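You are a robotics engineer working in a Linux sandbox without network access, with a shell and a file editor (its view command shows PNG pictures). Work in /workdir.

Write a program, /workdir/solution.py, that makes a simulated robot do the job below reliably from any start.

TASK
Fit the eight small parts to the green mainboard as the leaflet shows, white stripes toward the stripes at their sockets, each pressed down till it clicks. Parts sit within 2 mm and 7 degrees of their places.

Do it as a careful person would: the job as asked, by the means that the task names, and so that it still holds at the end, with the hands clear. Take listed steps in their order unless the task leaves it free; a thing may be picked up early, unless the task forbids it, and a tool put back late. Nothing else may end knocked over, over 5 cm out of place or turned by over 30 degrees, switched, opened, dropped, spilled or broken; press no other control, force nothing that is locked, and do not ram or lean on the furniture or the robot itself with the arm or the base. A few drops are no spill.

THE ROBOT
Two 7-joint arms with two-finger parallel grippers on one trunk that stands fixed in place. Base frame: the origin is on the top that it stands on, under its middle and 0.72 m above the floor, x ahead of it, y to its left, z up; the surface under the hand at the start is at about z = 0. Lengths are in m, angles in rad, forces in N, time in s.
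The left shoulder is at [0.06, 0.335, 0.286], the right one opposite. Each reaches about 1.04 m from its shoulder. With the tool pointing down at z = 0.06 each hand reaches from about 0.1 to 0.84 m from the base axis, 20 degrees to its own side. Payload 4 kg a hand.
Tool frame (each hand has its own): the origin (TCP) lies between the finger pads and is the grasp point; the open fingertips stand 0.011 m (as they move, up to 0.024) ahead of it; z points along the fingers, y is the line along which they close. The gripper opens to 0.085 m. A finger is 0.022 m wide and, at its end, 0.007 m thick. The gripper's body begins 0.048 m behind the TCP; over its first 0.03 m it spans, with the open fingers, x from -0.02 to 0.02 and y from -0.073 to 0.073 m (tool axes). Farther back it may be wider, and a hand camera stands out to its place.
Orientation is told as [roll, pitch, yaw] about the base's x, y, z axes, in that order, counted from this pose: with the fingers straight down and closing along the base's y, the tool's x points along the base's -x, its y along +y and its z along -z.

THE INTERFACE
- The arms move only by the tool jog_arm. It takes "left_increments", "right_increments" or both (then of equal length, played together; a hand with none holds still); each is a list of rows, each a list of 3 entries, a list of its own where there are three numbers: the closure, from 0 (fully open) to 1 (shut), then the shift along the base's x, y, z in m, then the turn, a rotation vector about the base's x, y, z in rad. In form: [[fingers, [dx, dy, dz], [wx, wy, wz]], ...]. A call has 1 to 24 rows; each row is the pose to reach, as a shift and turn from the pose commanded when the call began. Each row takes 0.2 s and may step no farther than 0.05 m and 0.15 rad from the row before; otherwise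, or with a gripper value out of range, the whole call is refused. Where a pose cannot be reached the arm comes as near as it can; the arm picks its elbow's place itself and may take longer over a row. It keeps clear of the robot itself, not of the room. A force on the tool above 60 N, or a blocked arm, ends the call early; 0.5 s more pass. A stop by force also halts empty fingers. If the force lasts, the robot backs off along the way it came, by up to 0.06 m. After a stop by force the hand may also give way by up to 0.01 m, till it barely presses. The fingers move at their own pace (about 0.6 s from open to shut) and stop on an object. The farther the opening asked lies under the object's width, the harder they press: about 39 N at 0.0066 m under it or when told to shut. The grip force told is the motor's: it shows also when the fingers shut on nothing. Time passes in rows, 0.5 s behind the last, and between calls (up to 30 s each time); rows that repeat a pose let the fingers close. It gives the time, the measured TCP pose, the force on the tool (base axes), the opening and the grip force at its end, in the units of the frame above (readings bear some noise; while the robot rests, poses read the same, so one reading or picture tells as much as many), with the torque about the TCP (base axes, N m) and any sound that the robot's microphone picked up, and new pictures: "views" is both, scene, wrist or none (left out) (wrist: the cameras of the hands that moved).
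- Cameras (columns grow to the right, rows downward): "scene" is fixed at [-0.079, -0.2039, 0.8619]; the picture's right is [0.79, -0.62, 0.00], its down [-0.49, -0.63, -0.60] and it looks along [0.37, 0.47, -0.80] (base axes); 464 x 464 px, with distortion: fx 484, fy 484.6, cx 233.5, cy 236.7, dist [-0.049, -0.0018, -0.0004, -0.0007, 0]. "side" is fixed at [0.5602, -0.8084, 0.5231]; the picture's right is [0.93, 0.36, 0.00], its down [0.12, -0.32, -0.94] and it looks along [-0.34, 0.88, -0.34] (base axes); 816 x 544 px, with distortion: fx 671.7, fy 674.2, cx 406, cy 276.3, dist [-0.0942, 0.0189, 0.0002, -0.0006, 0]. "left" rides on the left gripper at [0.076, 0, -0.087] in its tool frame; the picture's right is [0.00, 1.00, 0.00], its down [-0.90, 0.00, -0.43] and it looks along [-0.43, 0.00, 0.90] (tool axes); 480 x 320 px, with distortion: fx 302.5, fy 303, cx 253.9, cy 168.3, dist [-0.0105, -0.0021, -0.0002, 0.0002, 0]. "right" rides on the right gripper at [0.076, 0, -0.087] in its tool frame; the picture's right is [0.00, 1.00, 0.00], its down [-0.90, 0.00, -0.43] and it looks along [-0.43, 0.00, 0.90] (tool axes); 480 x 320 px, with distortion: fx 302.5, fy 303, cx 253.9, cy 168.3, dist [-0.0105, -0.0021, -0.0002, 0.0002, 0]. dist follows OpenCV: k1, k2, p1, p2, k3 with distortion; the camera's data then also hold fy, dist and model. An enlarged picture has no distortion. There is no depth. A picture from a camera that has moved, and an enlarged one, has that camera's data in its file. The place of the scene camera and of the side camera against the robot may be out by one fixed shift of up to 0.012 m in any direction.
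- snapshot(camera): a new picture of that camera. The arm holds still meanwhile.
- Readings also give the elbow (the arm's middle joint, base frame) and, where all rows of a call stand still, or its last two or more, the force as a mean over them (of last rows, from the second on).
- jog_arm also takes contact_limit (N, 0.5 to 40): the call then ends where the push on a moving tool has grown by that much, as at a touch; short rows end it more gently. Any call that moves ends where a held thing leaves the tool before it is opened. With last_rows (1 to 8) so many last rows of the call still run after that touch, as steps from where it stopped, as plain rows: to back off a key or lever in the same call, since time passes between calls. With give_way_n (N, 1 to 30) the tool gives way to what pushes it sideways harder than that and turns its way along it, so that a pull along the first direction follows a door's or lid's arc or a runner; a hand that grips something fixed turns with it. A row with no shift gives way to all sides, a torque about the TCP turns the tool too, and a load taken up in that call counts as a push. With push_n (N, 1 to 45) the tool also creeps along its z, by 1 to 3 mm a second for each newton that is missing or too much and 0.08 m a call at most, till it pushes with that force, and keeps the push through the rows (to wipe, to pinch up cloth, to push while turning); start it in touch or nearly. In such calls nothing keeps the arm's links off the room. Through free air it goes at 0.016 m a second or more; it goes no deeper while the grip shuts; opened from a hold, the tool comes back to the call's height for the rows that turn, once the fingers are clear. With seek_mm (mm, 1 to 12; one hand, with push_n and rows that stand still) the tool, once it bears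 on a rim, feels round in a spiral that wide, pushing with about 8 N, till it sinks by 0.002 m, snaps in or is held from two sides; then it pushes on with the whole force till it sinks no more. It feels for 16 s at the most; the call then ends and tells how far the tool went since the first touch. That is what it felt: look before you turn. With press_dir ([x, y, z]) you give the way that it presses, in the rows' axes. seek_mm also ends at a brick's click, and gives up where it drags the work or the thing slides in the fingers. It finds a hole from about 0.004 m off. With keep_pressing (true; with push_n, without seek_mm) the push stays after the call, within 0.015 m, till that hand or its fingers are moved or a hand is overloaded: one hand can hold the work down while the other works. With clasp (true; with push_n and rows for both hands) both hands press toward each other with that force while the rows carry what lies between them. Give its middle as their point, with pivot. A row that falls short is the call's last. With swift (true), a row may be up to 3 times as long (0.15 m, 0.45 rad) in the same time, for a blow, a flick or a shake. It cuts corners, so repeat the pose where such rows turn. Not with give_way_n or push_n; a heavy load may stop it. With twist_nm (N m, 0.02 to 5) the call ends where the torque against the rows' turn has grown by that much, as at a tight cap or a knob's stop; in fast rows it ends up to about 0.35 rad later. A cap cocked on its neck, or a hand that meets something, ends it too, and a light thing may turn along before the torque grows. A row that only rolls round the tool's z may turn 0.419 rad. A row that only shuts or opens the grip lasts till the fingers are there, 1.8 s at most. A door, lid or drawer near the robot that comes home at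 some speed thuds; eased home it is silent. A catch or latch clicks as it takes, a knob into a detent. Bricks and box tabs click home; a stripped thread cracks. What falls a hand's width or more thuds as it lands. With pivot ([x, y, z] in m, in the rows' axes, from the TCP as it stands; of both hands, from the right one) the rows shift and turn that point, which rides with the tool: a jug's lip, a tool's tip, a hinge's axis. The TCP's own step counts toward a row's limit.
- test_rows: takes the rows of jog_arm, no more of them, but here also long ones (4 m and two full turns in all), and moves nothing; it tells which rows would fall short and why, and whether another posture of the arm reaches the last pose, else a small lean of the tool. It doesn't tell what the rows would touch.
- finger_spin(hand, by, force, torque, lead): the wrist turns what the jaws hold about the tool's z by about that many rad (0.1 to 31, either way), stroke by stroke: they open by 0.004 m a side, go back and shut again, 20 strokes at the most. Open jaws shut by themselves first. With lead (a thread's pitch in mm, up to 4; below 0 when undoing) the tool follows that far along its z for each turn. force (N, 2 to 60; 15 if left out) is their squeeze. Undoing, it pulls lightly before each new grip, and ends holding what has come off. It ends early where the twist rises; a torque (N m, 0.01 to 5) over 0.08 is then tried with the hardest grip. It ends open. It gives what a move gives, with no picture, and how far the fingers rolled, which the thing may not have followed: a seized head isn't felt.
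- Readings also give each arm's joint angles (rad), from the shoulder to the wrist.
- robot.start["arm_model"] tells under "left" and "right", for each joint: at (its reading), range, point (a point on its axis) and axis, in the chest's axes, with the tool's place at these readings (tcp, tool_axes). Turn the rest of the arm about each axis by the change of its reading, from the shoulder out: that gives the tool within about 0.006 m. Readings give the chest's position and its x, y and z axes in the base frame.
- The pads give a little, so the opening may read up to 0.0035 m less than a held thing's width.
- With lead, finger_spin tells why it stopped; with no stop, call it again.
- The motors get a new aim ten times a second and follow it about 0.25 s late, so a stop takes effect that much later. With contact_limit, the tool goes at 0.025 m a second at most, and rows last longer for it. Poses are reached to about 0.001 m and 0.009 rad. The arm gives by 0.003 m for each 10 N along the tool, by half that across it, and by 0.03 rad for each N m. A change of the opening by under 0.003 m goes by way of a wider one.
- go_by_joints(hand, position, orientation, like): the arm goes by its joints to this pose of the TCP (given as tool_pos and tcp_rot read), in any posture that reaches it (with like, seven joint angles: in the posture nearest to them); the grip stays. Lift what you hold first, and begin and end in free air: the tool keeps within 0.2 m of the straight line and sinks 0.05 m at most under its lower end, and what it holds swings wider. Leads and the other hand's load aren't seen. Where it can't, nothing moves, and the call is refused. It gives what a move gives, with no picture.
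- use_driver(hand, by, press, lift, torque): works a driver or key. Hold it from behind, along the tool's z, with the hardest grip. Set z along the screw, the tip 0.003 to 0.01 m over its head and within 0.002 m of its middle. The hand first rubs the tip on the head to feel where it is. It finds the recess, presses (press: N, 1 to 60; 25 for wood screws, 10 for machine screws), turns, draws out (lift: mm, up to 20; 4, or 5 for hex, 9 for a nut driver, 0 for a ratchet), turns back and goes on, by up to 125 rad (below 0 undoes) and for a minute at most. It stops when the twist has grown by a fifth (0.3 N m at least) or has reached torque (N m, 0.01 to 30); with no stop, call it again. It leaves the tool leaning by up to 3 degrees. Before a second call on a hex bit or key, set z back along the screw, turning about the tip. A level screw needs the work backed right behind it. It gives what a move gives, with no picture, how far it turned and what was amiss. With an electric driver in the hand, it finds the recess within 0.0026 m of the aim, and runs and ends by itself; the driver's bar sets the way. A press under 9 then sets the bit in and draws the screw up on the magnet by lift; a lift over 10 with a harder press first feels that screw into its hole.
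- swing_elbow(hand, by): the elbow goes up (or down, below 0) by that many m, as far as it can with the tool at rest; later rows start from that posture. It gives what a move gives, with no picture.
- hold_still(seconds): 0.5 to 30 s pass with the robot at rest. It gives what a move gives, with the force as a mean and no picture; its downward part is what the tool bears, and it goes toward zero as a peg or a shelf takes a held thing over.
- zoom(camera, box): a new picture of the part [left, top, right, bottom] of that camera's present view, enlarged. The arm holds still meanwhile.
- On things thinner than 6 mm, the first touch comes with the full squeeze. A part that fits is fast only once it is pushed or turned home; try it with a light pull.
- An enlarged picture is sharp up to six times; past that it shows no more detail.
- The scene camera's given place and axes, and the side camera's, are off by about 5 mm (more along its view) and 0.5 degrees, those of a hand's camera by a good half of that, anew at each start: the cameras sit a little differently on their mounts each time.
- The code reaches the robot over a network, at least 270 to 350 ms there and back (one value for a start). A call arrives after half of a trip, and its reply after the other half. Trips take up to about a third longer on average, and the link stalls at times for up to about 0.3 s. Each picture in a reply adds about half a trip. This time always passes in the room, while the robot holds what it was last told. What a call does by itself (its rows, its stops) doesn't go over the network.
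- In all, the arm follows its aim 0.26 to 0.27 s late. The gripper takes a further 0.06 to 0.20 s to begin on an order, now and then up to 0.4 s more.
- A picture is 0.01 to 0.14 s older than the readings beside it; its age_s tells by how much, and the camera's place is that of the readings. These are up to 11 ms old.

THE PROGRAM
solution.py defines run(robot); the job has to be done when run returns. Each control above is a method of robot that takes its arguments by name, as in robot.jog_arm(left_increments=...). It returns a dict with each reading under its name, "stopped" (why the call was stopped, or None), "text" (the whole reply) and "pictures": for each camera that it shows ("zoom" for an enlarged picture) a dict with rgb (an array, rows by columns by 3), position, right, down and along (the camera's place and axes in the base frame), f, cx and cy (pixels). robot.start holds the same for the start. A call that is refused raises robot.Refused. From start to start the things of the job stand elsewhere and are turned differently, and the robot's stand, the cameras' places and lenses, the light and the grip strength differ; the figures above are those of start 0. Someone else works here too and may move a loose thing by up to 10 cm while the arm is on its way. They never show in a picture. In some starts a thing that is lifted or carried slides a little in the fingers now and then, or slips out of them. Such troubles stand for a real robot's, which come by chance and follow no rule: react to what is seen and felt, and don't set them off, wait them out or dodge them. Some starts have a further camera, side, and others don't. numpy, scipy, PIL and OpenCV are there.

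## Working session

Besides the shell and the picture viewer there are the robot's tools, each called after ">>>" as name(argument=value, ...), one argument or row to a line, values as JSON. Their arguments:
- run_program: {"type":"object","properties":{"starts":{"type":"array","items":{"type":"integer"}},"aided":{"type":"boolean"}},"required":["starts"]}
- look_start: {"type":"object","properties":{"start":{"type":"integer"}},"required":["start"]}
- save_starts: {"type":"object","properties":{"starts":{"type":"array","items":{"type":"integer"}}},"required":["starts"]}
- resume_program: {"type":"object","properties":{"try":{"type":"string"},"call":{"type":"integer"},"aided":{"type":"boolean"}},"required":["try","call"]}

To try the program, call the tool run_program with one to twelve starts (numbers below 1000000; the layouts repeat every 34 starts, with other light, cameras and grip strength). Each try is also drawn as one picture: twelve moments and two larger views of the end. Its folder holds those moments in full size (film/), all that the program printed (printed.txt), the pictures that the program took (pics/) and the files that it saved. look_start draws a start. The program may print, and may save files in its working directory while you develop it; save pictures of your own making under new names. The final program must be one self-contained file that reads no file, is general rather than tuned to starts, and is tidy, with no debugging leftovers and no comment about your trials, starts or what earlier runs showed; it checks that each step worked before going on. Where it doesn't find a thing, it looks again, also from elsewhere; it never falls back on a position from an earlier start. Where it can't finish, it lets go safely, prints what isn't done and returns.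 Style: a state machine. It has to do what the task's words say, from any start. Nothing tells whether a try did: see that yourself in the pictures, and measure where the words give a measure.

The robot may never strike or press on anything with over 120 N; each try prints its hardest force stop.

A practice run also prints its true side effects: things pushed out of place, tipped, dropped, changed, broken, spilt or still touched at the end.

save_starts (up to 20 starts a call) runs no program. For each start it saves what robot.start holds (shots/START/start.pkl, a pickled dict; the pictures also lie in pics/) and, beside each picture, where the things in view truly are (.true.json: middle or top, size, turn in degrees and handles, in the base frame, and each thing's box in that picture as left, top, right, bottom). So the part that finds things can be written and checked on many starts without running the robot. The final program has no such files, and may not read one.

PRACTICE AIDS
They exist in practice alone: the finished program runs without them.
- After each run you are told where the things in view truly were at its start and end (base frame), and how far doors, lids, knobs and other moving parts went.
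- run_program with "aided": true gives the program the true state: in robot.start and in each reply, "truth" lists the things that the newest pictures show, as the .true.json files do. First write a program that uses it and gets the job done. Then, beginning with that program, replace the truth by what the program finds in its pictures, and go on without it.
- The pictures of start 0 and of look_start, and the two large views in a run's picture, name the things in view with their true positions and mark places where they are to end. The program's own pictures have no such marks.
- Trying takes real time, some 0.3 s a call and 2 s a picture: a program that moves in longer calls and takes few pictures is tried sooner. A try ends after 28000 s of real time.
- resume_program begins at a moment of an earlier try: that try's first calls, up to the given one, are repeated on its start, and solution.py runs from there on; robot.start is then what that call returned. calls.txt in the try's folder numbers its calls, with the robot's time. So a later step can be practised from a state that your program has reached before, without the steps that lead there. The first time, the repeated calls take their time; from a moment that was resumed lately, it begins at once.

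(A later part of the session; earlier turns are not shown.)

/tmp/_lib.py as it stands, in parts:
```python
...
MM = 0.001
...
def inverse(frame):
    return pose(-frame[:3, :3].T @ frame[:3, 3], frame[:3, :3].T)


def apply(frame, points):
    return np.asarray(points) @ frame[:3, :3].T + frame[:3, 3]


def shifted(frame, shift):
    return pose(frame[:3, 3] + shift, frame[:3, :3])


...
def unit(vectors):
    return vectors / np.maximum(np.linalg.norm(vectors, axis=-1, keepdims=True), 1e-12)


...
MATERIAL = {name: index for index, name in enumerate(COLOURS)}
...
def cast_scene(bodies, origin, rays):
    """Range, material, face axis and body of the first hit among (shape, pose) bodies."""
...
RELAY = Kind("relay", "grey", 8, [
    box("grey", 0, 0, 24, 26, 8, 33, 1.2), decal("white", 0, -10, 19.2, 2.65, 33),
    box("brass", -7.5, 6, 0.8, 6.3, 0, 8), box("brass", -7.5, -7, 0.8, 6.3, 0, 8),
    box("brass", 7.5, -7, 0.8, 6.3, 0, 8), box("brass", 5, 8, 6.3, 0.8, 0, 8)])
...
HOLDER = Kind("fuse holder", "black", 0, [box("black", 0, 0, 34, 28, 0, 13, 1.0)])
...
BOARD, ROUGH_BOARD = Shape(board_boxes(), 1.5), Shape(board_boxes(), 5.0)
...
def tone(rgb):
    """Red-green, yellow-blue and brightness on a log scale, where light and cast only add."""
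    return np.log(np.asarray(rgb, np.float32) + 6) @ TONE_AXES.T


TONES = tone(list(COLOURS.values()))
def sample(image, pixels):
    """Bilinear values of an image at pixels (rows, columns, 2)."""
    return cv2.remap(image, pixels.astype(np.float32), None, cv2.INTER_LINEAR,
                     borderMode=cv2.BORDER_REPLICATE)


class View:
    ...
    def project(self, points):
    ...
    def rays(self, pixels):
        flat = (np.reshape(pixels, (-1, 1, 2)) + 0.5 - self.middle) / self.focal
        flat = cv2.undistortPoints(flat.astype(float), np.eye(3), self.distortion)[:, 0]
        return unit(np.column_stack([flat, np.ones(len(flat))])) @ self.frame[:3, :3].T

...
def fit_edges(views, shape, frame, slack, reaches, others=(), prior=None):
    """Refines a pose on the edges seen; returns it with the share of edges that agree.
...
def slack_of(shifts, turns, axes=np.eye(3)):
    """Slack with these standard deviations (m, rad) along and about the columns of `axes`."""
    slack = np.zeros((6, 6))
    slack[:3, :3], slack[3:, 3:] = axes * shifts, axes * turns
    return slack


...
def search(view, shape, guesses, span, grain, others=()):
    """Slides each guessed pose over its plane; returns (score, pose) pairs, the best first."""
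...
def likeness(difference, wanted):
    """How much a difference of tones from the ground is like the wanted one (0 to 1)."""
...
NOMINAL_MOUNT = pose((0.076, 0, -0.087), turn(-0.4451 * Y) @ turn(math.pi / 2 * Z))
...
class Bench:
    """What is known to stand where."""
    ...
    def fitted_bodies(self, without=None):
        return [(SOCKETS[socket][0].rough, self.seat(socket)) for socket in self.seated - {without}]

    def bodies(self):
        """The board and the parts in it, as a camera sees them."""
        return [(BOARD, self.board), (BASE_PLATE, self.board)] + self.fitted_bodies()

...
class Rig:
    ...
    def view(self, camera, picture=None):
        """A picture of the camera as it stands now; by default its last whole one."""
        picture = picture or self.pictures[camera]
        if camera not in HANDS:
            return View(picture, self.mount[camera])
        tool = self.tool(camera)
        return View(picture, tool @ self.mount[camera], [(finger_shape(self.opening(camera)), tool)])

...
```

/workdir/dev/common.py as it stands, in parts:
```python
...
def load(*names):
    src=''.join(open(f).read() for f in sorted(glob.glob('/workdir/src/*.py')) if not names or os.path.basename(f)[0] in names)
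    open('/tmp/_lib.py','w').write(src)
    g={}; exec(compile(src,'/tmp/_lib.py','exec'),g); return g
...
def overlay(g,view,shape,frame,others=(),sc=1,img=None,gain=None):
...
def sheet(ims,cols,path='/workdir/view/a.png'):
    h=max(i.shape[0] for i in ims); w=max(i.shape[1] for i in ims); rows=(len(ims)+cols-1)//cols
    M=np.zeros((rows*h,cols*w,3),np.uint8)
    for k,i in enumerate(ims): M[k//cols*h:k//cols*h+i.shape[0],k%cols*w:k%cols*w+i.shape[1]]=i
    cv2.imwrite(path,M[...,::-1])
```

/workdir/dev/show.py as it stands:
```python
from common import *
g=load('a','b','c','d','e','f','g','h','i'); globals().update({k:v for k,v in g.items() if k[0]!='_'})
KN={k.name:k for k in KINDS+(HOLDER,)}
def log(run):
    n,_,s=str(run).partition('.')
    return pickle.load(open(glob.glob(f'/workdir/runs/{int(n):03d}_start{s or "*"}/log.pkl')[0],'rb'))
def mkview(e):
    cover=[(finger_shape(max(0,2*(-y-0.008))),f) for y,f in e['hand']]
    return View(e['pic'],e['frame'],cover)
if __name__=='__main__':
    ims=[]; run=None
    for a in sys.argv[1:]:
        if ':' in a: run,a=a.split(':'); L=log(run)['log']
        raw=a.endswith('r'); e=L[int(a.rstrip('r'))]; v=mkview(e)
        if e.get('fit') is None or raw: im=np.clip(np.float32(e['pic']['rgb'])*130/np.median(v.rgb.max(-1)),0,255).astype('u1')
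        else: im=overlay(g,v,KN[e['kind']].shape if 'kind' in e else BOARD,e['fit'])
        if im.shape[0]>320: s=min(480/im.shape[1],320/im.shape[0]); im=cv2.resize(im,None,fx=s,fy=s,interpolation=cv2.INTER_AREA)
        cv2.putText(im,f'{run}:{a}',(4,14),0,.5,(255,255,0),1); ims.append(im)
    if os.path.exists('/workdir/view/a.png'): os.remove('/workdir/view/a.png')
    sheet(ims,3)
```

View /workdir/view/a.png

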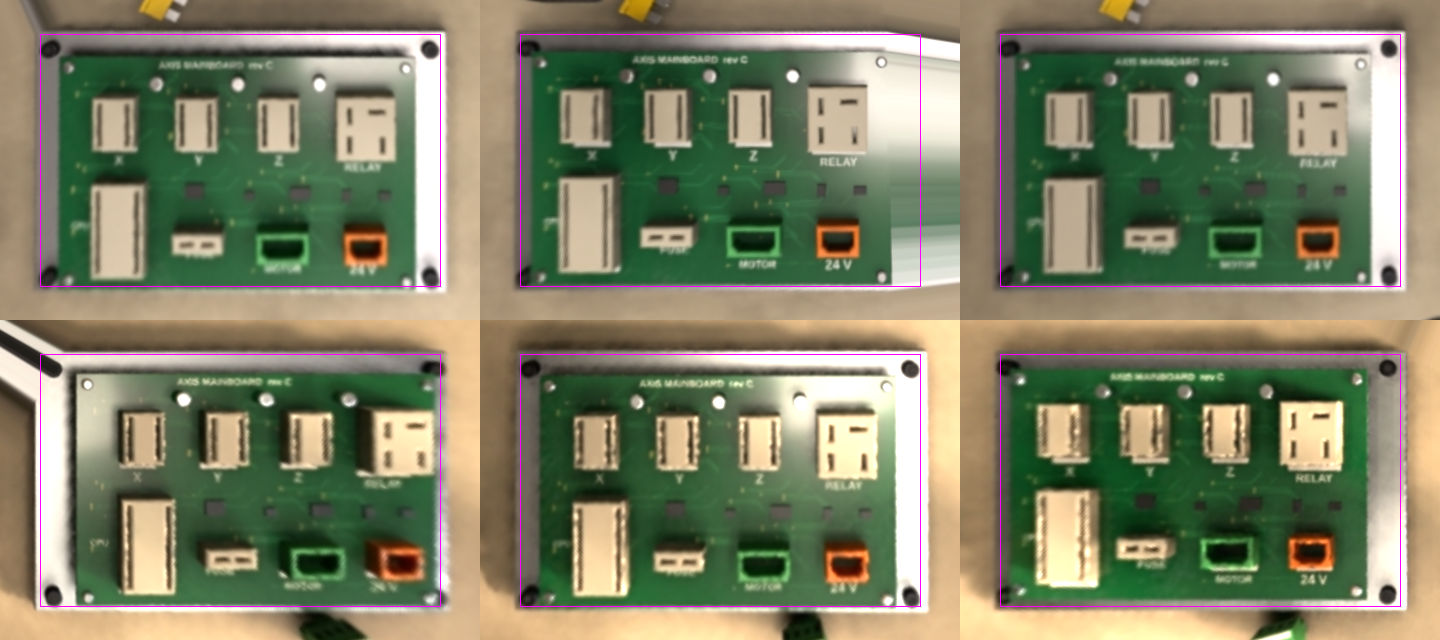

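```bash
cd /workdir && ls runs/011_start28 | head; grep -n "76[0-9]\.[0-9]" runs/011_start28/calls.txt | cut -c1-300; wc -l runs/011_start28/calls.txt; sed -n 1,3p runs/011_start28/calls.txt | cut -c1-300; cat dev/fing.py | head -30; cat dev/build.sh
```

```text
calls.txt
film
film.png
log.pkl
pics
printed.txt
solution.py
196:196 760.3 s jog_arm
197:197 761.3 s jog_arm
198:198 762.4 s jog_arm
199:199 764.6 s jog_arm
200:200 766.6 s jog_arm
201:201 768.9 s jog_arm
316 runs/011_start28/calls.txt
1 6.4 s zoom
2 15.3 s go_by_joints
3 18.6 s go_by_joints
from common import *
g=load('a','b','c','d','e','g'); globals().update({k:v for k,v in g.items() if k[0]!='_'})
L=pickle.load(open('runs/008_start4/log.pkl','rb'))+pickle.load(open('runs/007_start4/log.pkl','rb'))
print([(i,e['tag'],e['read']['right_gripper_width']) for i,e in enumerate(L)])
ims=[]
for i in (0,4,12):
    e=L[i]; v=View(e['pic'],NOMINAL_MOUNT)
    u,w=np.meshgrid(np.arange(-50,50,.25),np.arange(-50,45,.25)); P=np.stack([0*u+11,u,w],-1)*1e-3
    im=cv2.remap(v.rgb,v.project(P).astype('f4'),None,cv2.INTER_CUBIC); im=(255*(np.clip(im,0,255)/255)**.5).astype('u1')
    for k in range(-50,50,10): im[::4,int((k+50)/.25)]=(255,0,255); im[int((k+50)/.25),::4]=(255,0,255)
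    ims.append(im)
sheet(ims,3)
#!/bin/sh
cd /workdir; cat src/*.py > solution.py
[ "$1" = final ] || cat dev/hook.py >> solution.py
[ -n "$2" ] && echo "$2" >> solution.py
python3 -c "import solution"; rm -rf __pycache__
```

```bash
cd /workdir && export OMP_NUM_THREADS=1 OPENBLAS_NUM_THREADS=1; cat > dev/col1.py <<'E'
from show import *
import re,ast
def cases(d):
    L=pickle.load(open(d+'/log.pkl','rb')); lines=open(d+'/printed.txt').read().split('\n'); seen=set(); seated=set(); sock=None
    for i,l in enumerate(lines):
        m=re.search(r'plan_transfer.* socket (\d)',l)
        if m: sock=int(m[1])
        if 'seated?' in l: seated=seated|{sock}
        m=re.search(r'locate_part \[.*?\] #(\d+)',l)
        if not m: continue
        e=L['log'][int(m[1])]; t=ast.literal_eval(lines[i-1].split('truth ')[1])[0] if 'truth [' in lines[i-1] else None
        key=(e['kind'],tuple((e['frame'][:3,3]*200).round()),tuple((e['place']*200).round()))
        if key in seen or e['fit'] is None: continue
        seen.add(key); B=Bench(); B.board=L['board']; B.seated=set(seated)
        kind=KN[e['kind']]; ok=bool(t) and t[0][-4:] in (kind.name if kind is not RELAY else 'plug-in r') and np.linalg.norm(apply(e['fit'],kind.shape.centre)-t[1])<0.005
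        yield int(m[1]),e,kind,B,ok,float(l.split(' a ')[-1]),t
def shares(view,kind,frame,others):
    pixels=np.stack(np.meshgrid(*[np.linspace(0,n-1,70) for n in view.size]),-1); rays=view.rays(pixels)
    tones=tone(sample(view.rgb,pixels)).reshape(-1,3)
    rb,behind,_,bb=cast_scene(list(others)+view.cover,view.eye,rays)
    rp,mat,_,_=cast_scene([(kind.shape,frame)],view.eye,rays)
    own=(rp<rb); inside=own&(mat==MATERIAL[kind.colour]); back=~own&(bb<len(others))
    cast=np.median(tones[back]-TONES[behind[back]],axis=0)
    t=tones[inside]-cast; w=np.array([1,1,.22])
    dp=np.linalg.norm((t-TONES[mat[inside]])*w,axis=1); db=np.linalg.norm((t-TONES[behind[inside]])*w,axis=1)
    return (dp<db).mean(), likeness(t-TONES[behind[inside]],TONES[mat[inside]]-TONES[behind[inside]]).mean(), (np.linalg.norm(t[:,:2],axis=1)<0.2).mean(), np.median(t,axis=0), inside.sum()
if __name__=='__main__':
  rows=[]
  for d in sorted(glob.glob('/workdir/runs/01[01]_*')):
    for n,e,kind,B,ok,a,t in cases(d):
        s=shares(mkview(e),kind,e['fit'],B.bodies()); rows.append((kind.name,ok,a,s,d[-11:],n,e['fit']))
  for k in KN:
    for ok in (True,False):
        R=[r for r in rows if r[0]==k and r[1]==ok]
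        if not R: continue
        if ok: print(k,'TRUE',len(R),'a',np.percentile([r[2] for r in R],[0,10,50]),'near',np.percentile([r[3][0] for r in R],[0,10,50]),'like',np.percentile([r[3][1] for r in R],[0,10,50]),'neutral',np.percentile([r[3][2] for r in R],[0,10,50]),'bright',np.percentile([r[3][3][2] for r in R],[0,50,100]))
        else:
            for r in R:
                if r[2]>0.28: print('   false',k,r[4],r[5],'a',r[2],np.round(r[3][:3],2),r[3][3],'z %.0f tilt %.0f'%(apply(r[6],KN[k].shape.centre)[2]*1000,np.degrees(np.arccos(r[6][2,2]))))
E
python3 dev/col1.py
```

```text
driver module TRUE 73 a [0.5  0.63 0.68] near [0.701 0.867 0.975] like [0.652 0.79  0.917] neutral [0.    0.    0.004] bright [3.665 4.265 5.021]
   false driver module 010_start22 9 a 0.5 [0.88 0.76 0.02] [-0.522 -0.894  4.239] z 12 tilt 0
processor module TRUE 26 a [0.38  0.485 0.615] near [0.482 0.553 0.877] like [0.416 0.623 0.834] neutral [0. 0. 0.] bright [3.614 4.086 4.473]
relay TRUE 27 a [0.36 0.4  0.47] near [0.129 0.587 0.835] like [0.061 0.272 0.495] neutral [0.281 0.802 0.937] bright [4.215 4.878 5.336]
   false relay 011_start16 43 a 0.45 [0.75 0.45 0.94] [0.014 0.017 4.351] z 16 tilt 180
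   false relay 011_start28 15 a 0.32 [0.96 0.54 0.96] [0.025 0.049 4.445] z 13 tilt 90
   false relay 011_start28 50 a 0.33 [0.73 0.58 0.54] [-0.048  0.106  4.792] z 44 tilt 8
   false relay 011_start28 54 a 0.36 [0.16 0.17 0.06] [-0.721  0.059  4.179] z 34 tilt 2
   false relay 011_start28 57 a 0.38 [0.24 0.16 0.07] [-0.627  0.11   3.901] z 42 tilt 9
   false relay 011_start28 59 a 0.36 [0.16 0.11 0.06] [-0.751  0.083  4.042] z 44 tilt 8
   false relay 011_start28 66 a 0.33 [0.16 0.06 0.55] [-0.121  0.125  4.869] z 32 tilt 6
   false relay 011_start28 67 a 0.31 [0.69 0.65 0.22] [-0.308  0.082  4.376] z 42 tilt 1
   false relay 011_start28 69 a 0.29 [0.71 0.65 0.24] [-0.291  0.087  4.354] z 42 tilt 2
   false relay 011_start33 14 a 0.32 [0.92 0.38 0.94] [0.023 0.045 4.319] z 12 tilt 90
   false relay 011_start33 19 a 0.32 [0.92 0.13 0.94] [0.033 0.057 4.065] z 17 tilt 180
   false relay 011_start33 44 a 0.41 [0.21 0.2  0.21] [0.094 0.27  4.819] z 12 tilt 90
flat fuse TRUE 52 a [0.4   0.552 0.66 ] near [0.277 0.698 0.939] like [0.202 0.668 0.93 ] neutral [0. 0. 0.] bright [4.201 4.661 5.274]
motor connector TRUE 22 a [0.48 0.55 0.61] near [0.556 0.67  0.725] like [0.419 0.526 0.679] neutral [0.053 0.067 0.096] bright [4.097 4.727 5.04 ]
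power connector TRUE 24 a [0.5   0.526 0.625] near [0.722 0.769 0.819] like [0.541 0.646 0.719] neutral [0.011 0.016 0.047] bright [3.957 4.758 4.976]
fuse holder TRUE 12 a [0.44  0.474 0.705] near [0.939 0.95  0.963] like [0.226 0.489 0.735] neutral [0.89  0.895 0.947] bright [3.711 4.075 4.504]
   false fuse holder 011_start18 34 a 0.32 [0.37 0.19 0.81] [-0.041 -0.033  4.59 ] z 18 tilt 90
   false fuse holder /011_start2 41 a 0.39 [0.14 0.07 0.82] [0.001 0.064 4.856] z 8 tilt 2
   false fuse holder /011_start2 55 a 0.47 [0.38 0.34 0.08] [0.661 0.425 3.85 ] z 33 tilt 2
   false fuse holder 011_start23 89 a 0.4 [0.17 0.11 0.91] [0.003 0.072 4.758] z 7 tilt 1
   false fuse holder 011_start28 10 a 0.44 [0.13 0.12 0.62] [0.015 0.045 4.715] z 11 tilt 3
   false fuse holder 011_start28 55 a 0.42 [0.2  0.15 0.15] [-0.649  0.098  4.155] z 23 tilt 3
   false fuse holder 011_start28 71 a 0.39 [0.22 0.17 0.02] [-0.736  0.092  4.06 ] z 26 tilt 8
   false fuse holder 011_start28 72 a 0.53 [0.77 0.01 0.31] [-0.402  0.1    4.083] z 6 tilt 2
   false fuse holder 011_start28 73 a 0.39 [nan nan nan] [nan nan nan] z 5 tilt 1
   false fuse holder 011_start28 86 a 0.29 [0.67 0.35 0.13] [-0.383  0.078  4.412] z 31 tilt 4
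   false fuse holder 011_start28 97 a 0.32 [0.17 0.07 0.  ] [-0.58   0.007  4.443] z 34 tilt 86
   false fuse holder 011_start28 100 a 0.31 [0.17 0.12 0.07] [-0.746  0.033  4.09 ] z 34 tilt 176
   false fuse holder 011_start28 124 a 0.41 [0.3  0.21 0.55] [-0.013  0.045  4.4  ] z 32 tilt 2
   false fuse holder 011_start33 10 a 0.37 [0.13 0.1  0.77] [0.037 0.095 4.639] z 11 tilt 6
   false fuse holder 011_start33 53 a 0.29 [0.38 0.09 0.33] [-0.156  0.093  4.183] z 17 tilt 90/workdir/dev/col1.py:26: RuntimeWarning: Mean of empty slice.
  return (dp<db).mean(), likeness(t-TONES[behind[inside]],TONES[mat[inside]]-TONES[behind[inside]]).mean(), (np.linalg.norm(t[:,:2],axis=1)<0.2).mean(), np.median(t,axis=0), inside.sum()
numpy/_core/_methods.py:144: RuntimeWarning: invalid value encountered in scalar divide
  ret = ret.dtype.type(ret / rcount)
numpy/_core/fromnumeric.py:3860: RuntimeWarning: Mean of empty slice.
  return _methods._mean(a, axis=axis, dtype=dtype,
numpy/_core/_methods.py:136: RuntimeWarning: invalid value encountered in divide
  ret = um.true_divide(
```

```bash
cd /workdir && export OMP_NUM_THREADS=1 OPENBLAS_NUM_THREADS=1; cat > dev/col2.py <<'E'
from col1 import *
for d in sorted(glob.glob('/workdir/runs/01[01]_*')):
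    for n,e,kind,B,ok,a,t in cases(d):
        if ok:
            s=shares(mkview(e),kind,e['fit'],B.bodies())
            if s[0]<0.62 or kind is RELAY and s[2]<0.82 or a<0.45: print(d[-11:],n,kind.name,a,np.round(s[:3],2),s[3],e['grounds'])
E
python3 dev/col2.py; python3 dev/show.py 11.16:43 11.33:44 14 19 11.28:15 50
```

```text
010_start22 12 processor module 0.47 [0.51 0.62 0.01] [0.798 0.522 4.473] [0.0]
010_start22 16 relay 0.41 [0.93 0.69 0.98] [-0.002 -0.005  4.869] [0.0]
010_start22 34 processor module 0.38 [0.73 0.72 0.07] [1.227 0.813 4.315] [0.0]
/010_start4 17 processor module 0.38 [0.75 0.77 0.01] [1.049 0.787 4.174] [0.0]
/010_start4 57 flat fuse 0.55 [0.45 0.36 0.02] [0.176 0.707 4.763] [0.0]
/010_start4 59 flat fuse 0.66 [0.4  0.31 0.  ] [0.145 0.635 4.343] [0.0]
/010_start9 13 relay 0.41 [0.82 0.56 0.88] [ 0.002 -0.005  4.906] [0.0]
/010_start9 47 relay 0.4 [0.97 0.68 1.  ] [-0.002 -0.008  4.888] [0.0]
011_start16 33 flat fuse 0.53 [0.28 0.2  0.01] [0.142 0.412 5.274] [0.0]
011_start16 63 relay 0.36 [0.88 0.63 0.99] [-0.009 -0.014  4.89 ] [0.0]
011_start18 20 fuse holder 0.44 [0.99 0.23 0.93] [-0.048 -0.056  4.504] [0.0]
011_start18 24 relay 0.39 [0.8  0.21 0.89] [-0.005  0.004  5.222] [0.0]
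011_start18 44 flat fuse 0.4 [0.4  0.3  0.37] [0.124 0.415 4.924] [0.0]
011_start18 61 processor module 0.76 [0.48 0.42 0.02] [0.766 0.355 4.165] [0.0]
011_start18 63 relay 0.5 [0.13 0.06 0.28] [0.079 0.223 4.215] [0.0]
011_start18 67 relay 0.44 [0.85 0.29 0.99] [-0.002 -0.005  5.234] [0.0]
011_start18 69 relay 0.41 [0.98 0.25 1.  ] [ 0.005 -0.003  5.336] [0.0]
/011_start2 17 processor module 0.62 [0.55 0.62 0.01] [1.068 0.647 4.414] [0.0]
/011_start2 52 flat fuse 0.71 [0.5  0.65 0.  ] [0.184 0.893 5.127] [0.0]
011_start28 35 processor module 0.56 [0.55 0.59 0.  ] [0.955 0.668 4.211] [0.0]
011_start28 53 relay 0.47 [0.56 0.46 0.9 ] [0.017 0.033 4.75 ] [0.0]
011_start28 64 relay 0.6 [0.57 0.44 0.75] [0.018 0.038 4.812] [0.0]
011_start28 75 motor connector 0.61 [0.58 0.5  0.11] [-0.437  0.214  4.906] [0.0]
011_start28 76 relay 0.59 [0.6  0.46 0.64] [0.016 0.033 4.827] [0.0]
011_start33 17 motor connector 0.61 [0.56 0.54 0.11] [-0.447  0.221  4.861] [0.0]
011_start33 49 relay 0.57 [0.6  0.39 0.95] [0.01  0.022 4.915] [0.0]
/011_start5 43 relay 0.4 [0.69 0.49 0.84] [0.005 0.003 4.878] [0.0]
```

View /workdir/view/a.png

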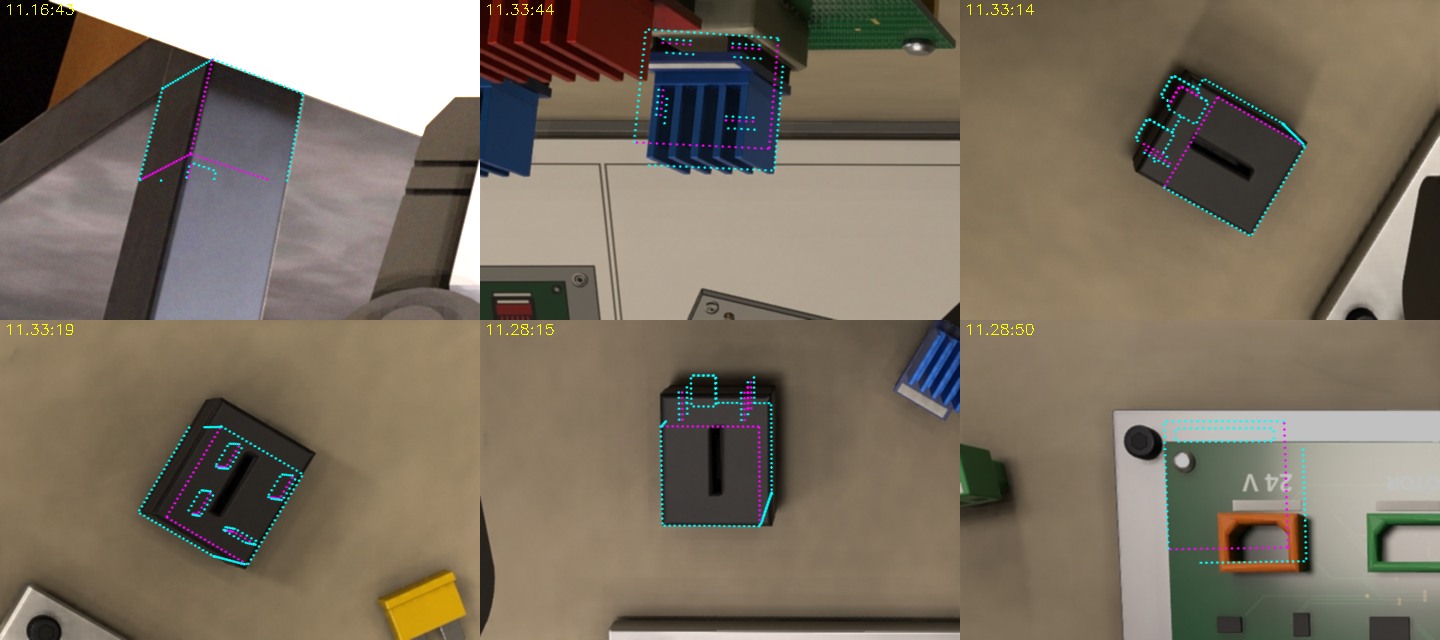

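```bash
cd /workdir && export OMP_NUM_THREADS=1 OPENBLAS_NUM_THREADS=1; python3 dev/show.py 11.18:63 67 20 44 11.16:33 63; python3 - <<'E'
import json,glob,collections
C=collections.Counter()
for s in range(34):
    T={}
    for f in glob.glob(f'shots/{s}/pics/*.true.json'):
        for t in json.load(open(f))['things']: T[(t['name'],tuple(t['centre']))]=t
    for (n,c),t in T.items():
        if any(w in n for w in('module','relay','flat fuse','connector')):
            C[n,t['tilt']]+=1
print(sorted(C.items()))
E
```

```text
[(('driver module', 0), 102), (('flat fuse', 87), 32), (('flat fuse', 106), 1), (('motor connector', 0), 34), (('plug-in relay', 0), 34), (('power connector', 0), 34), (('processor module', 0), 34)]
```

View /workdir/view/a.png

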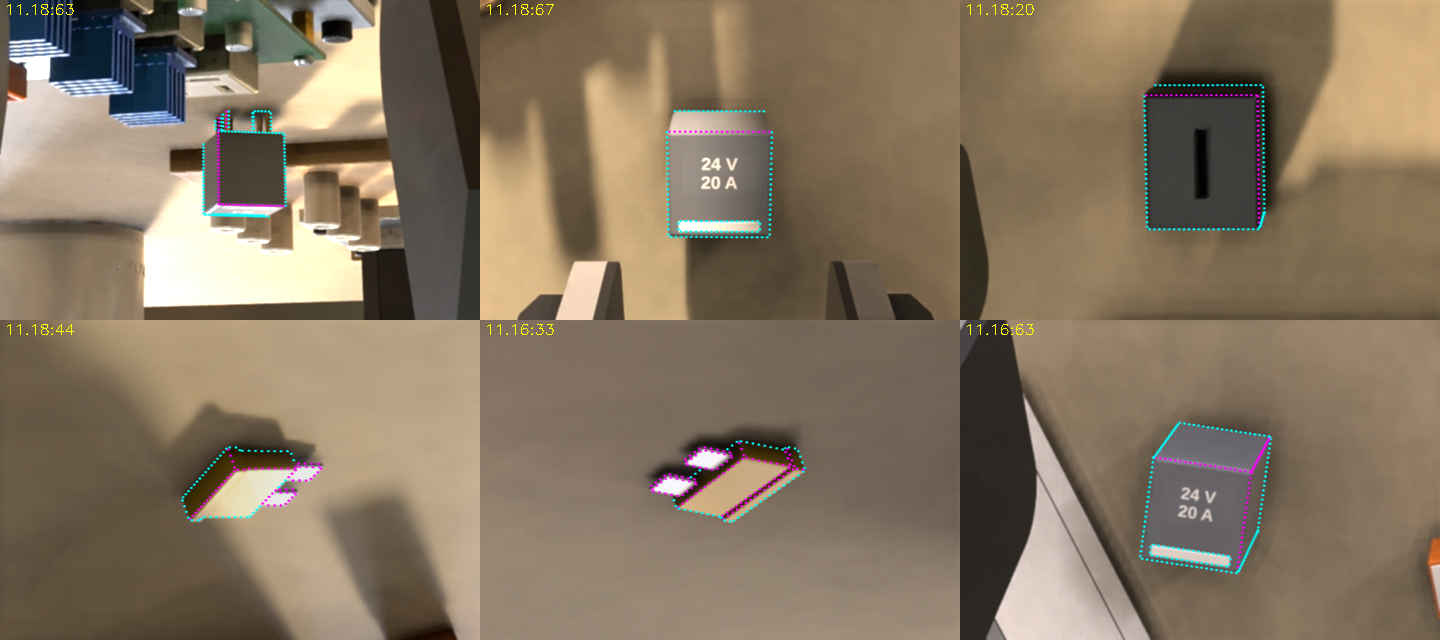

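```bash
cd /workdir && export OMP_NUM_THREADS=1 OPENBLAS_NUM_THREADS=1; cat > dev/col3.py <<'E'
from col1 import *
R=[]
for d in sorted(glob.glob('/workdir/runs/01[01]_*')):
    for n,e,kind,B,ok,a,t in cases(d):
        if kind in (RELAY,HOLDER) and (ok or a>0.27):
            view=mkview(e); frame=e['fit']
            main = kind.shape.material == MATERIAL[kind.colour]
            shares = np.random.default_rng(0).random((150, main.sum(), 3))
            points = apply(frame, kind.shape.low[main] + shares * (kind.shape.high - kind.shape.low)[main])
            hues = tone(sample(view.rgb, view.project(points)))[..., :2].reshape(-1,2)
            u=np.median(hues,axis=0); R.append((kind.name,ok,round(float((np.linalg.norm(hues-u,axis=1)<.17).mean()),2),round(float(np.linalg.norm(u)),2)))
for k in ('relay','fuse holder'):
    for ok in (True,False): print(k,ok,sorted(r[2:] for r in R if r[:2]==(k,ok)))
E
python3 dev/col3.py
```

```text
relay True [(0.7, 0.05), (0.71, 0.05), (0.83, 0.03), (0.85, 0.08), (0.89, 0.27), (0.91, 0.02), (0.91, 0.04), (0.93, 0.08), (0.93, 0.11), (0.94, 0.11), (0.96, 0.15), (0.96, 0.15), (0.97, 0.05), (0.97, 0.08), (0.97, 0.11), (0.99, 0.04), (0.99, 0.06), (0.99, 0.08), (1.0, 0.03), (1.0, 0.04), (1.0, 0.04), (1.0, 0.04), (1.0, 0.08), (1.0, 0.11), (1.0, 0.13), (1.0, 0.14), (1.0, 0.15)]
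relay False [(0.19, 0.78), (0.41, 0.74), (0.67, 0.3), (0.67, 0.65), (0.68, 0.29), (0.69, 0.67), (0.71, 0.23), (0.78, 0.14), (0.8, 0.7), (0.9, 0.07), (0.99, 0.12), (0.99, 0.14), (1.0, 0.09)]
fuse holder True [(0.95, 0.05), (0.96, 0.07), (0.98, 0.12), (0.98, 0.15), (0.99, 0.07), (0.99, 0.09), (0.99, 0.09), (0.99, 0.13), (0.99, 0.15), (1.0, 0.06), (1.0, 0.1), (1.0, 0.18)]
fuse holder False [(0.06, 0.66), (0.09, 0.32), (0.2, 0.26), (0.27, 0.71), (0.29, 0.49), (0.42, 0.23), (0.43, 0.5), (0.54, 0.2), (0.54, 0.7), (0.57, 0.75), (0.58, 0.11), (0.61, 0.41), (0.83, 0.77), (0.89, 0.1), (0.92, 0.14), (0.93, 0.12)]
```

```bash
cd /workdir && grep -n "refit_board\|calibrate_mount\|^CALIBRATE" runs/011_start23/printed.txt | cut -c1-180 | head -40; grep -h "calibrate_mount" runs/01[01]*/printed.txt | sed 's/.*board//' ; grep -h refit_board runs/01[01]*/printed.txt | awk '{print $NF}' | sort -n | awk '{a[NR]=$1} END{print a[1],a[int(NR*.1)],a[int(NR*.25)],a[int(NR*.5)],a[NR]}'
```

```text
3:    refit_board [0.3s] #0 [199.3 352.4   5.7] yaw -90.4 tilt 0.0 a 0.65
8:CALIBRATE t24.6 cpu17
10:    refit_board [1.6s] #1 [207.  351.1  -2.8] yaw -90.0 tilt 0.1 a 0.72
11:    refit_board [0.4s] #2 [200.3 355.2  -0.4] yaw -90.0 tilt 0.0 a 0.68
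12:    refit_board [0.4s] #3 [209.1 357.3  -0.8] yaw -90.1 tilt 0.3 a 0.77
13:    refit_board [0.3s] #4 [203.  352.1  -3.4] yaw -90.0 tilt 0.2 a 0.73
14:    calibrate_mount [0.1s] mount [ 0.4 -3.5 -2.7] [ 1.8 -1.2  3.9] board [205.  354.8  -0. ] yaw -90.2 tilt 0.0 scatter 1.6
15:    refit_board [1.0s] #5 [199.3 352.3   5.5] yaw -90.4 tilt 0.1 a 0.68
16:    refit_board [1.0s] #6 [218.4 364.8   6.4] yaw -89.8 tilt 0.7 a 0.47
64:CALIBRATE t174.3 cpu73
67:    refit_board [0.6s] #25 [203.6 351.1  -5.9] yaw -89.9 tilt 0.4 a 0.55
68:    refit_board [0.4s] #26 [208.6 351.9  -4.2] yaw -89.4 tilt 0.5 a 0.39
69:    refit_board [0.4s] #27 [203.9 360.7  -5.2] yaw -89.8 tilt 0.5 a 0.68
70:    refit_board [0.4s] #28 [209.2 355.6  -0.6] yaw -89.7 tilt 0.1 a 0.30
71:    calibrate_mount [0.2s] mount [ 0.9  3.4 -3.6] [-4.3 -3.4 -5.1] board [206.9 354.7  -0.3] yaw -89.5 tilt 0.1 scatter 16.0
72:CALIBRATE: the views of the board do not agree
76:CALIBRATE t246.5 cpu93
77:    refit_board [0.4s] #29 [201.2 356.6  -6.1] yaw -90.2 tilt 0.6 a 0.50
78:    refit_board [0.4s] #30 [203.6 351.6  -6.5] yaw -90.1 tilt 0.1 a 0.52
79:    refit_board [0.4s] #31 [209.8 355.1  -1.3] yaw -89.6 tilt 0.4 a 0.38
80:    refit_board [0.5s] #32 [201.5 352.9  -2.8] yaw -90.5 tilt 1.1 a 0.41
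81:    calibrate_mount [0.1s] mount [ 2.4  3.2 -4.6] [-2.4 -8.3  4.3] board [205.8 354.8  -0.3] yaw -90.4 tilt 0.0 scatter 16.4
82:CALIBRATE: the views of the board do not agree
86:CALIBRATE t291.6 cpu101
87:    refit_board [0.3s] #33 [200.6 356.5  -6.4] yaw -90.3 tilt 0.5 a 0.51
88:    refit_board [0.4s] #34 [203.7 351.7  -6.8] yaw -90.1 tilt 0.0 a 0.52
89:    refit_board [0.5s] #35 [209.9 355.1  -0.9] yaw -89.7 tilt 0.4 a 0.38
90:    refit_board [0.6s] #36 [201.7 352.6  -2.5] yaw -90.6 tilt 1.3 a 0.42
91:    calibrate_mount [0.2s] mount [ 2.6  2.9 -4.7] [-2.9 -8.6  5.4] board [205.8 354.8  -0.2] yaw -90.5 tilt 0.1 scatter 17.1
92:CALIBRATE: the views of the board do not agree
96:CALIBRATE t334.1 cpu110
97:    refit_board [0.5s] #37 [200.9 354.2  -5.9] yaw -90.2 tilt 0.5 a 0.49
98:    refit_board [0.5s] #38 [205.6 351.3  -6.7] yaw -90.1 tilt 0.3 a 0.51
99:    refit_board [0.5s] #39 [210.2 355.1  -1.2] yaw -89.7 tilt 0.3 a 0.37
100:    refit_board [0.6s] #40 [205.1 361.1  -4.9] yaw -90.2 tilt 0.7 a 0.63
101:    calibrate_mount [0.2s] mount [ 1.6  3.2 -6. ] [-3.1 -3.3  0.7] board [205.5 355.1  -0.2] yaw -90.1 tilt 0.1 scatter 20.2
102:CALIBRATE: the views of the board do not agree
106:CALIBRATE t378.7 cpu118
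107:    refit_board [0.5s] #41 [204.4 359.4  -5.8] yaw -89.9 tilt 0.2 a 0.50
108:    refit_board [0.4s] #42 [201.3 354.8  -6.5] yaw -90.0 tilt 0.4 a 0.58
 [305.2 254.7  -0. ] yaw -90.3 tilt 0.2 scatter 2.0
 [205.2   4.8  -0.5] yaw -90.0 tilt 0.1 scatter 4.1
 [305.3 255.6  -0.1] yaw -90.2 tilt 0.2 scatter 7.9
 [305.  254.8   0.1] yaw -90.2 tilt 0.1 scatter 1.5
 [204.8 354.8  -0.3] yaw -90.2 tilt 0.2 scatter 1.4
 [205.3 354.5   0.2] yaw -90.5 tilt 0.1 scatter 2.6
 [305.1 255.1  -0.2] yaw -90.1 tilt 0.2 scatter 1.3
 [304.8 254.9  -0.1] yaw -90.2 tilt 0.1 scatter 1.5
 [205.3 354.5  -0.1] yaw -90.3 tilt 0.1 scatter 2.5
 [204.8 354.9  -0.5] yaw -90.1 tilt 0.2 scatter 1.5
 [254.8 204.7  -0.2] yaw -90.8 tilt 0.1 scatter 1.6
 [254.9 205.2  -0.3] yaw -90.0 tilt 0.2 scatter 3.9
 [254.7 304.9  -0.4] yaw -90.0 tilt 0.1 scatter 1.4
 [205.  354.8  -0. ] yaw -90.2 tilt 0.0 scatter 1.6
 [206.9 354.7  -0.3] yaw -89.5 tilt 0.1 scatter 16.0
 [205.8 354.8  -0.3] yaw -90.4 tilt 0.0 scatter 16.4
 [205.8 354.8  -0.2] yaw -90.5 tilt 0.1 scatter 17.1
 [205.5 355.1  -0.2] yaw -90.1 tilt 0.1 scatter 20.2
 [205.8 354.8   0.2] yaw -89.9 tilt 0.1 scatter 25.4
 [205.4 354.8  -0.2] yaw -90.2 tilt 0.1 scatter 21.3
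 [205.5 354.9   0.1] yaw -90.1 tilt 0.1 scatter 1.4
 [255.1 204.8  -0.2] yaw -90.5 tilt 0.2 scatter 1.3
 [205.3 554.9  -0.4] yaw -89.8 tilt 0.1 scatter 1.2
 [205.   55.1  -0.1] yaw -90.5 tilt 0.2 scatter 2.5
 [205.1  55.2   0. ] yaw -90.5 tilt 0.1 scatter 4.6
0.25 0.42 0.50 0.59 0.80
```

```bash
cd /workdir && export OMP_NUM_THREADS=1 OPENBLAS_NUM_THREADS=1; python3 dev/show.py 11.23:25 26 27 28 31 32
```

```text
(no output)
```

View /workdir/view/a.png

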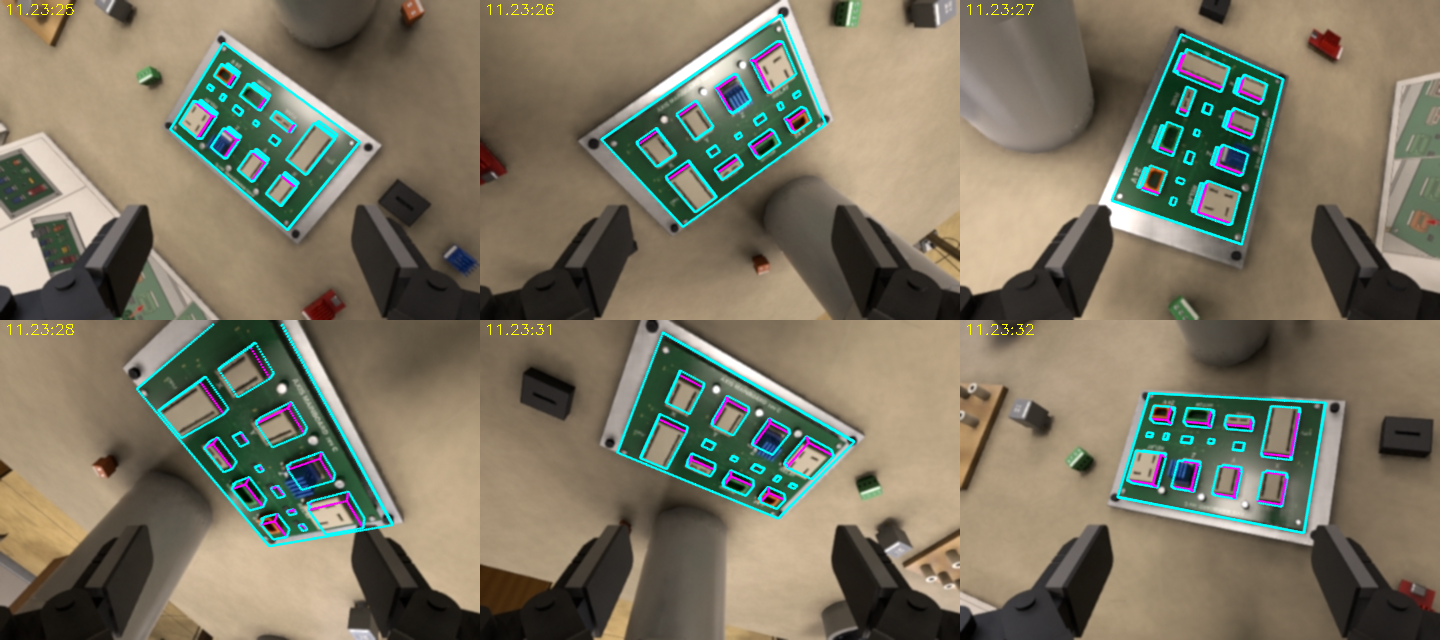

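```bash
cd /workdir && export OMP_NUM_THREADS=1 OPENBLAS_NUM_THREADS=1; cat > dev/cal3.py <<'E'
from show import *
L=log('11.23'); B=Bench(); B.board=L['board']; B.seated={2}
slack = slack_of([0.008, 0.008, 0.005], [0.012, 0.012, 0.04])
for n in (25,26,27,28,29,30,31,32,39,40):
    e=L['log'][n]; v=mkview(e); o=f'{n}:'
    for name,G in (('again',e['fit']),('-3',shifted(e['fit'],0.003*unit(e['fit'][:3,3]-v.eye))),('-6',shifted(e['fit'],0.006*unit(e['fit'][:3,3]-v.eye)))):
        F,a=fit_edges([v],BOARD,G,slack,np.array([4,2.5,1.5,1])*MM,B.fitted_bodies()); o+=f' {name} {(F[:3,3]*1000).round(1)} {a:.2f}'
    print(o)
E
python3 dev/cal3.py
```

```text
25: again [203.6 351.1  -5.9] 0.55 -3 [203.6 351.   -6. ] 0.55 -6 [203.6 351.   -6. ] 0.55
26: again [207.3 352.6  -6.7] 0.46 -3 [207.3 352.6  -6.8] 0.46 -6 [207.2 352.6  -6.8] 0.46
27: again [203.8 360.9  -5.1] 0.67 -3 [203.8 360.9  -5.1] 0.67 -6 [203.8 360.9  -5.1] 0.67
28: again [209.2 355.6  -0.6] 0.30 -3 [209.1 355.6  -0.9] 0.30 -6 [208.8 355.6  -1.2] 0.30
29: again [201.2 356.6  -6. ] 0.51 -3 [201.2 356.6  -6.1] 0.51 -6 [201.2 356.5  -6.1] 0.51
30: again [203.5 351.6  -6.7] 0.52 -3 [203.5 351.6  -6.7] 0.52 -6 [203.5 351.6  -6.7] 0.52
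31: again [209.7 355.   -1.5] 0.38 -3 [209.6 355.   -1.6] 0.38 -6 [209.5 355.   -1.7] 0.38
32: again [201.7 352.8  -2.6] 0.41 -3 [201.7 352.7  -2.7] 0.41 -6 [201.7 352.7  -2.7] 0.41
39: again [210.  355.1  -1.4] 0.37 -3 [209.9 355.1  -1.6] 0.37 -6 [209.7 355.1  -2. ] 0.37
40: again [205.1 361.2  -4.8] 0.62 -3 [205.1 361.2  -4.8] 0.62 -6 [205.1 361.2  -4.8] 0.62
```

```bash
cd /workdir && export OMP_NUM_THREADS=1 OPENBLAS_NUM_THREADS=1; cat > dev/cal3.py <<'E'
from show import *
L=log('11.23'); B=Bench(); B.board=L['board']; B.seated={2}
slack = slack_of([0.008, 0.008, 0.005], [0.012, 0.012, 0.04]); ims=[]
print(inverse(NOMINAL_MOUNT)@L['mount']['right'])
for n in (25,26,27,28,29,30,31,32,39,40):
    e=L['log'][n]; v=mkview(e); o=f'{n}:'
    G=v.frame@inverse(L['mount']['right'])@NOMINAL_MOUNT@inverse(v.frame)@L['board']
    F,a=fit_edges([v],BOARD,G,slack,np.array([4,2.5,1.5,1])*MM,B.fitted_bodies()); o+=f' {(G[:3,3]*1000).round(1)} -> {(F[:3,3]*1000).round(1)} {a:.2f}'
    F2,a=fit_edges([v],BOARD,G,slack,np.array([1.5,1])*MM,B.fitted_bodies()); o+=f' -> {(F2[:3,3]*1000).round(1)} {a:.2f}'
    print(o)
    if n in(28,31): ims+=[overlay(g,v,BOARD,e['fit'],B.fitted_bodies(),sc=2)[:500,150:850],overlay(g,v,BOARD,F2,B.fitted_bodies(),sc=2)[:500,150:850]]
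sheet(ims,2)
E
python3 dev/cal3.py
```

```text
[[ 1.    -0.004 -0.001  0.   ]
 [ 0.004  1.    -0.002 -0.003]
 [ 0.001  0.002  1.    -0.003]
 [ 0.     0.     0.     1.   ]]
25: [209.4 356.7  -2.1] -> [208.3 354.2  -0.8] 0.14 -> [209.9 354.6  -8. ] 0.10
26: [201.3 357.2  -0.7] -> [201.8 356.7   0.7] 0.15 -> [201.9 356.7   0.7] 0.15
27: [207.1 352.2  -3.5] -> [203.9 356.5  -5.6] 0.38 -> [207.9 352.   -1.9] 0.07
28: [202.7 351.2   0.8] -> [201.3 351.5   0.3] 0.14 -> [202.  351.6   1. ] 0.14
29: [207.2 351.   -2.1] -> [204.8 351.8   1.4] 0.27 -> [207.5 351.8  -3.1] 0.08
30: [205.4 359.1  -2.2] -> [204.9 359.2  -3.4] 0.27 -> [204.9 359.2  -3.4] 0.27
31: [201.2 352.7   0.8] -> [199.3 350.6  -5.4] 0.17 -> [200.  350.9  -1.3] 0.13
32: [208.7 354.4  -3.4] -> [206.4 352.7  -3.3] 0.22 -> [209.3 354.7  -1.1] 0.11
39: [201.2 352.8   0.8] -> [199.4 350.7  -5.5] 0.17 -> [200.1 351.   -1. ] 0.14
40: [203.5 352.3  -3.4] -> [205.  353.9  -5.3] 0.30 -> [204.9 353.4  -3.9] 0.26
```

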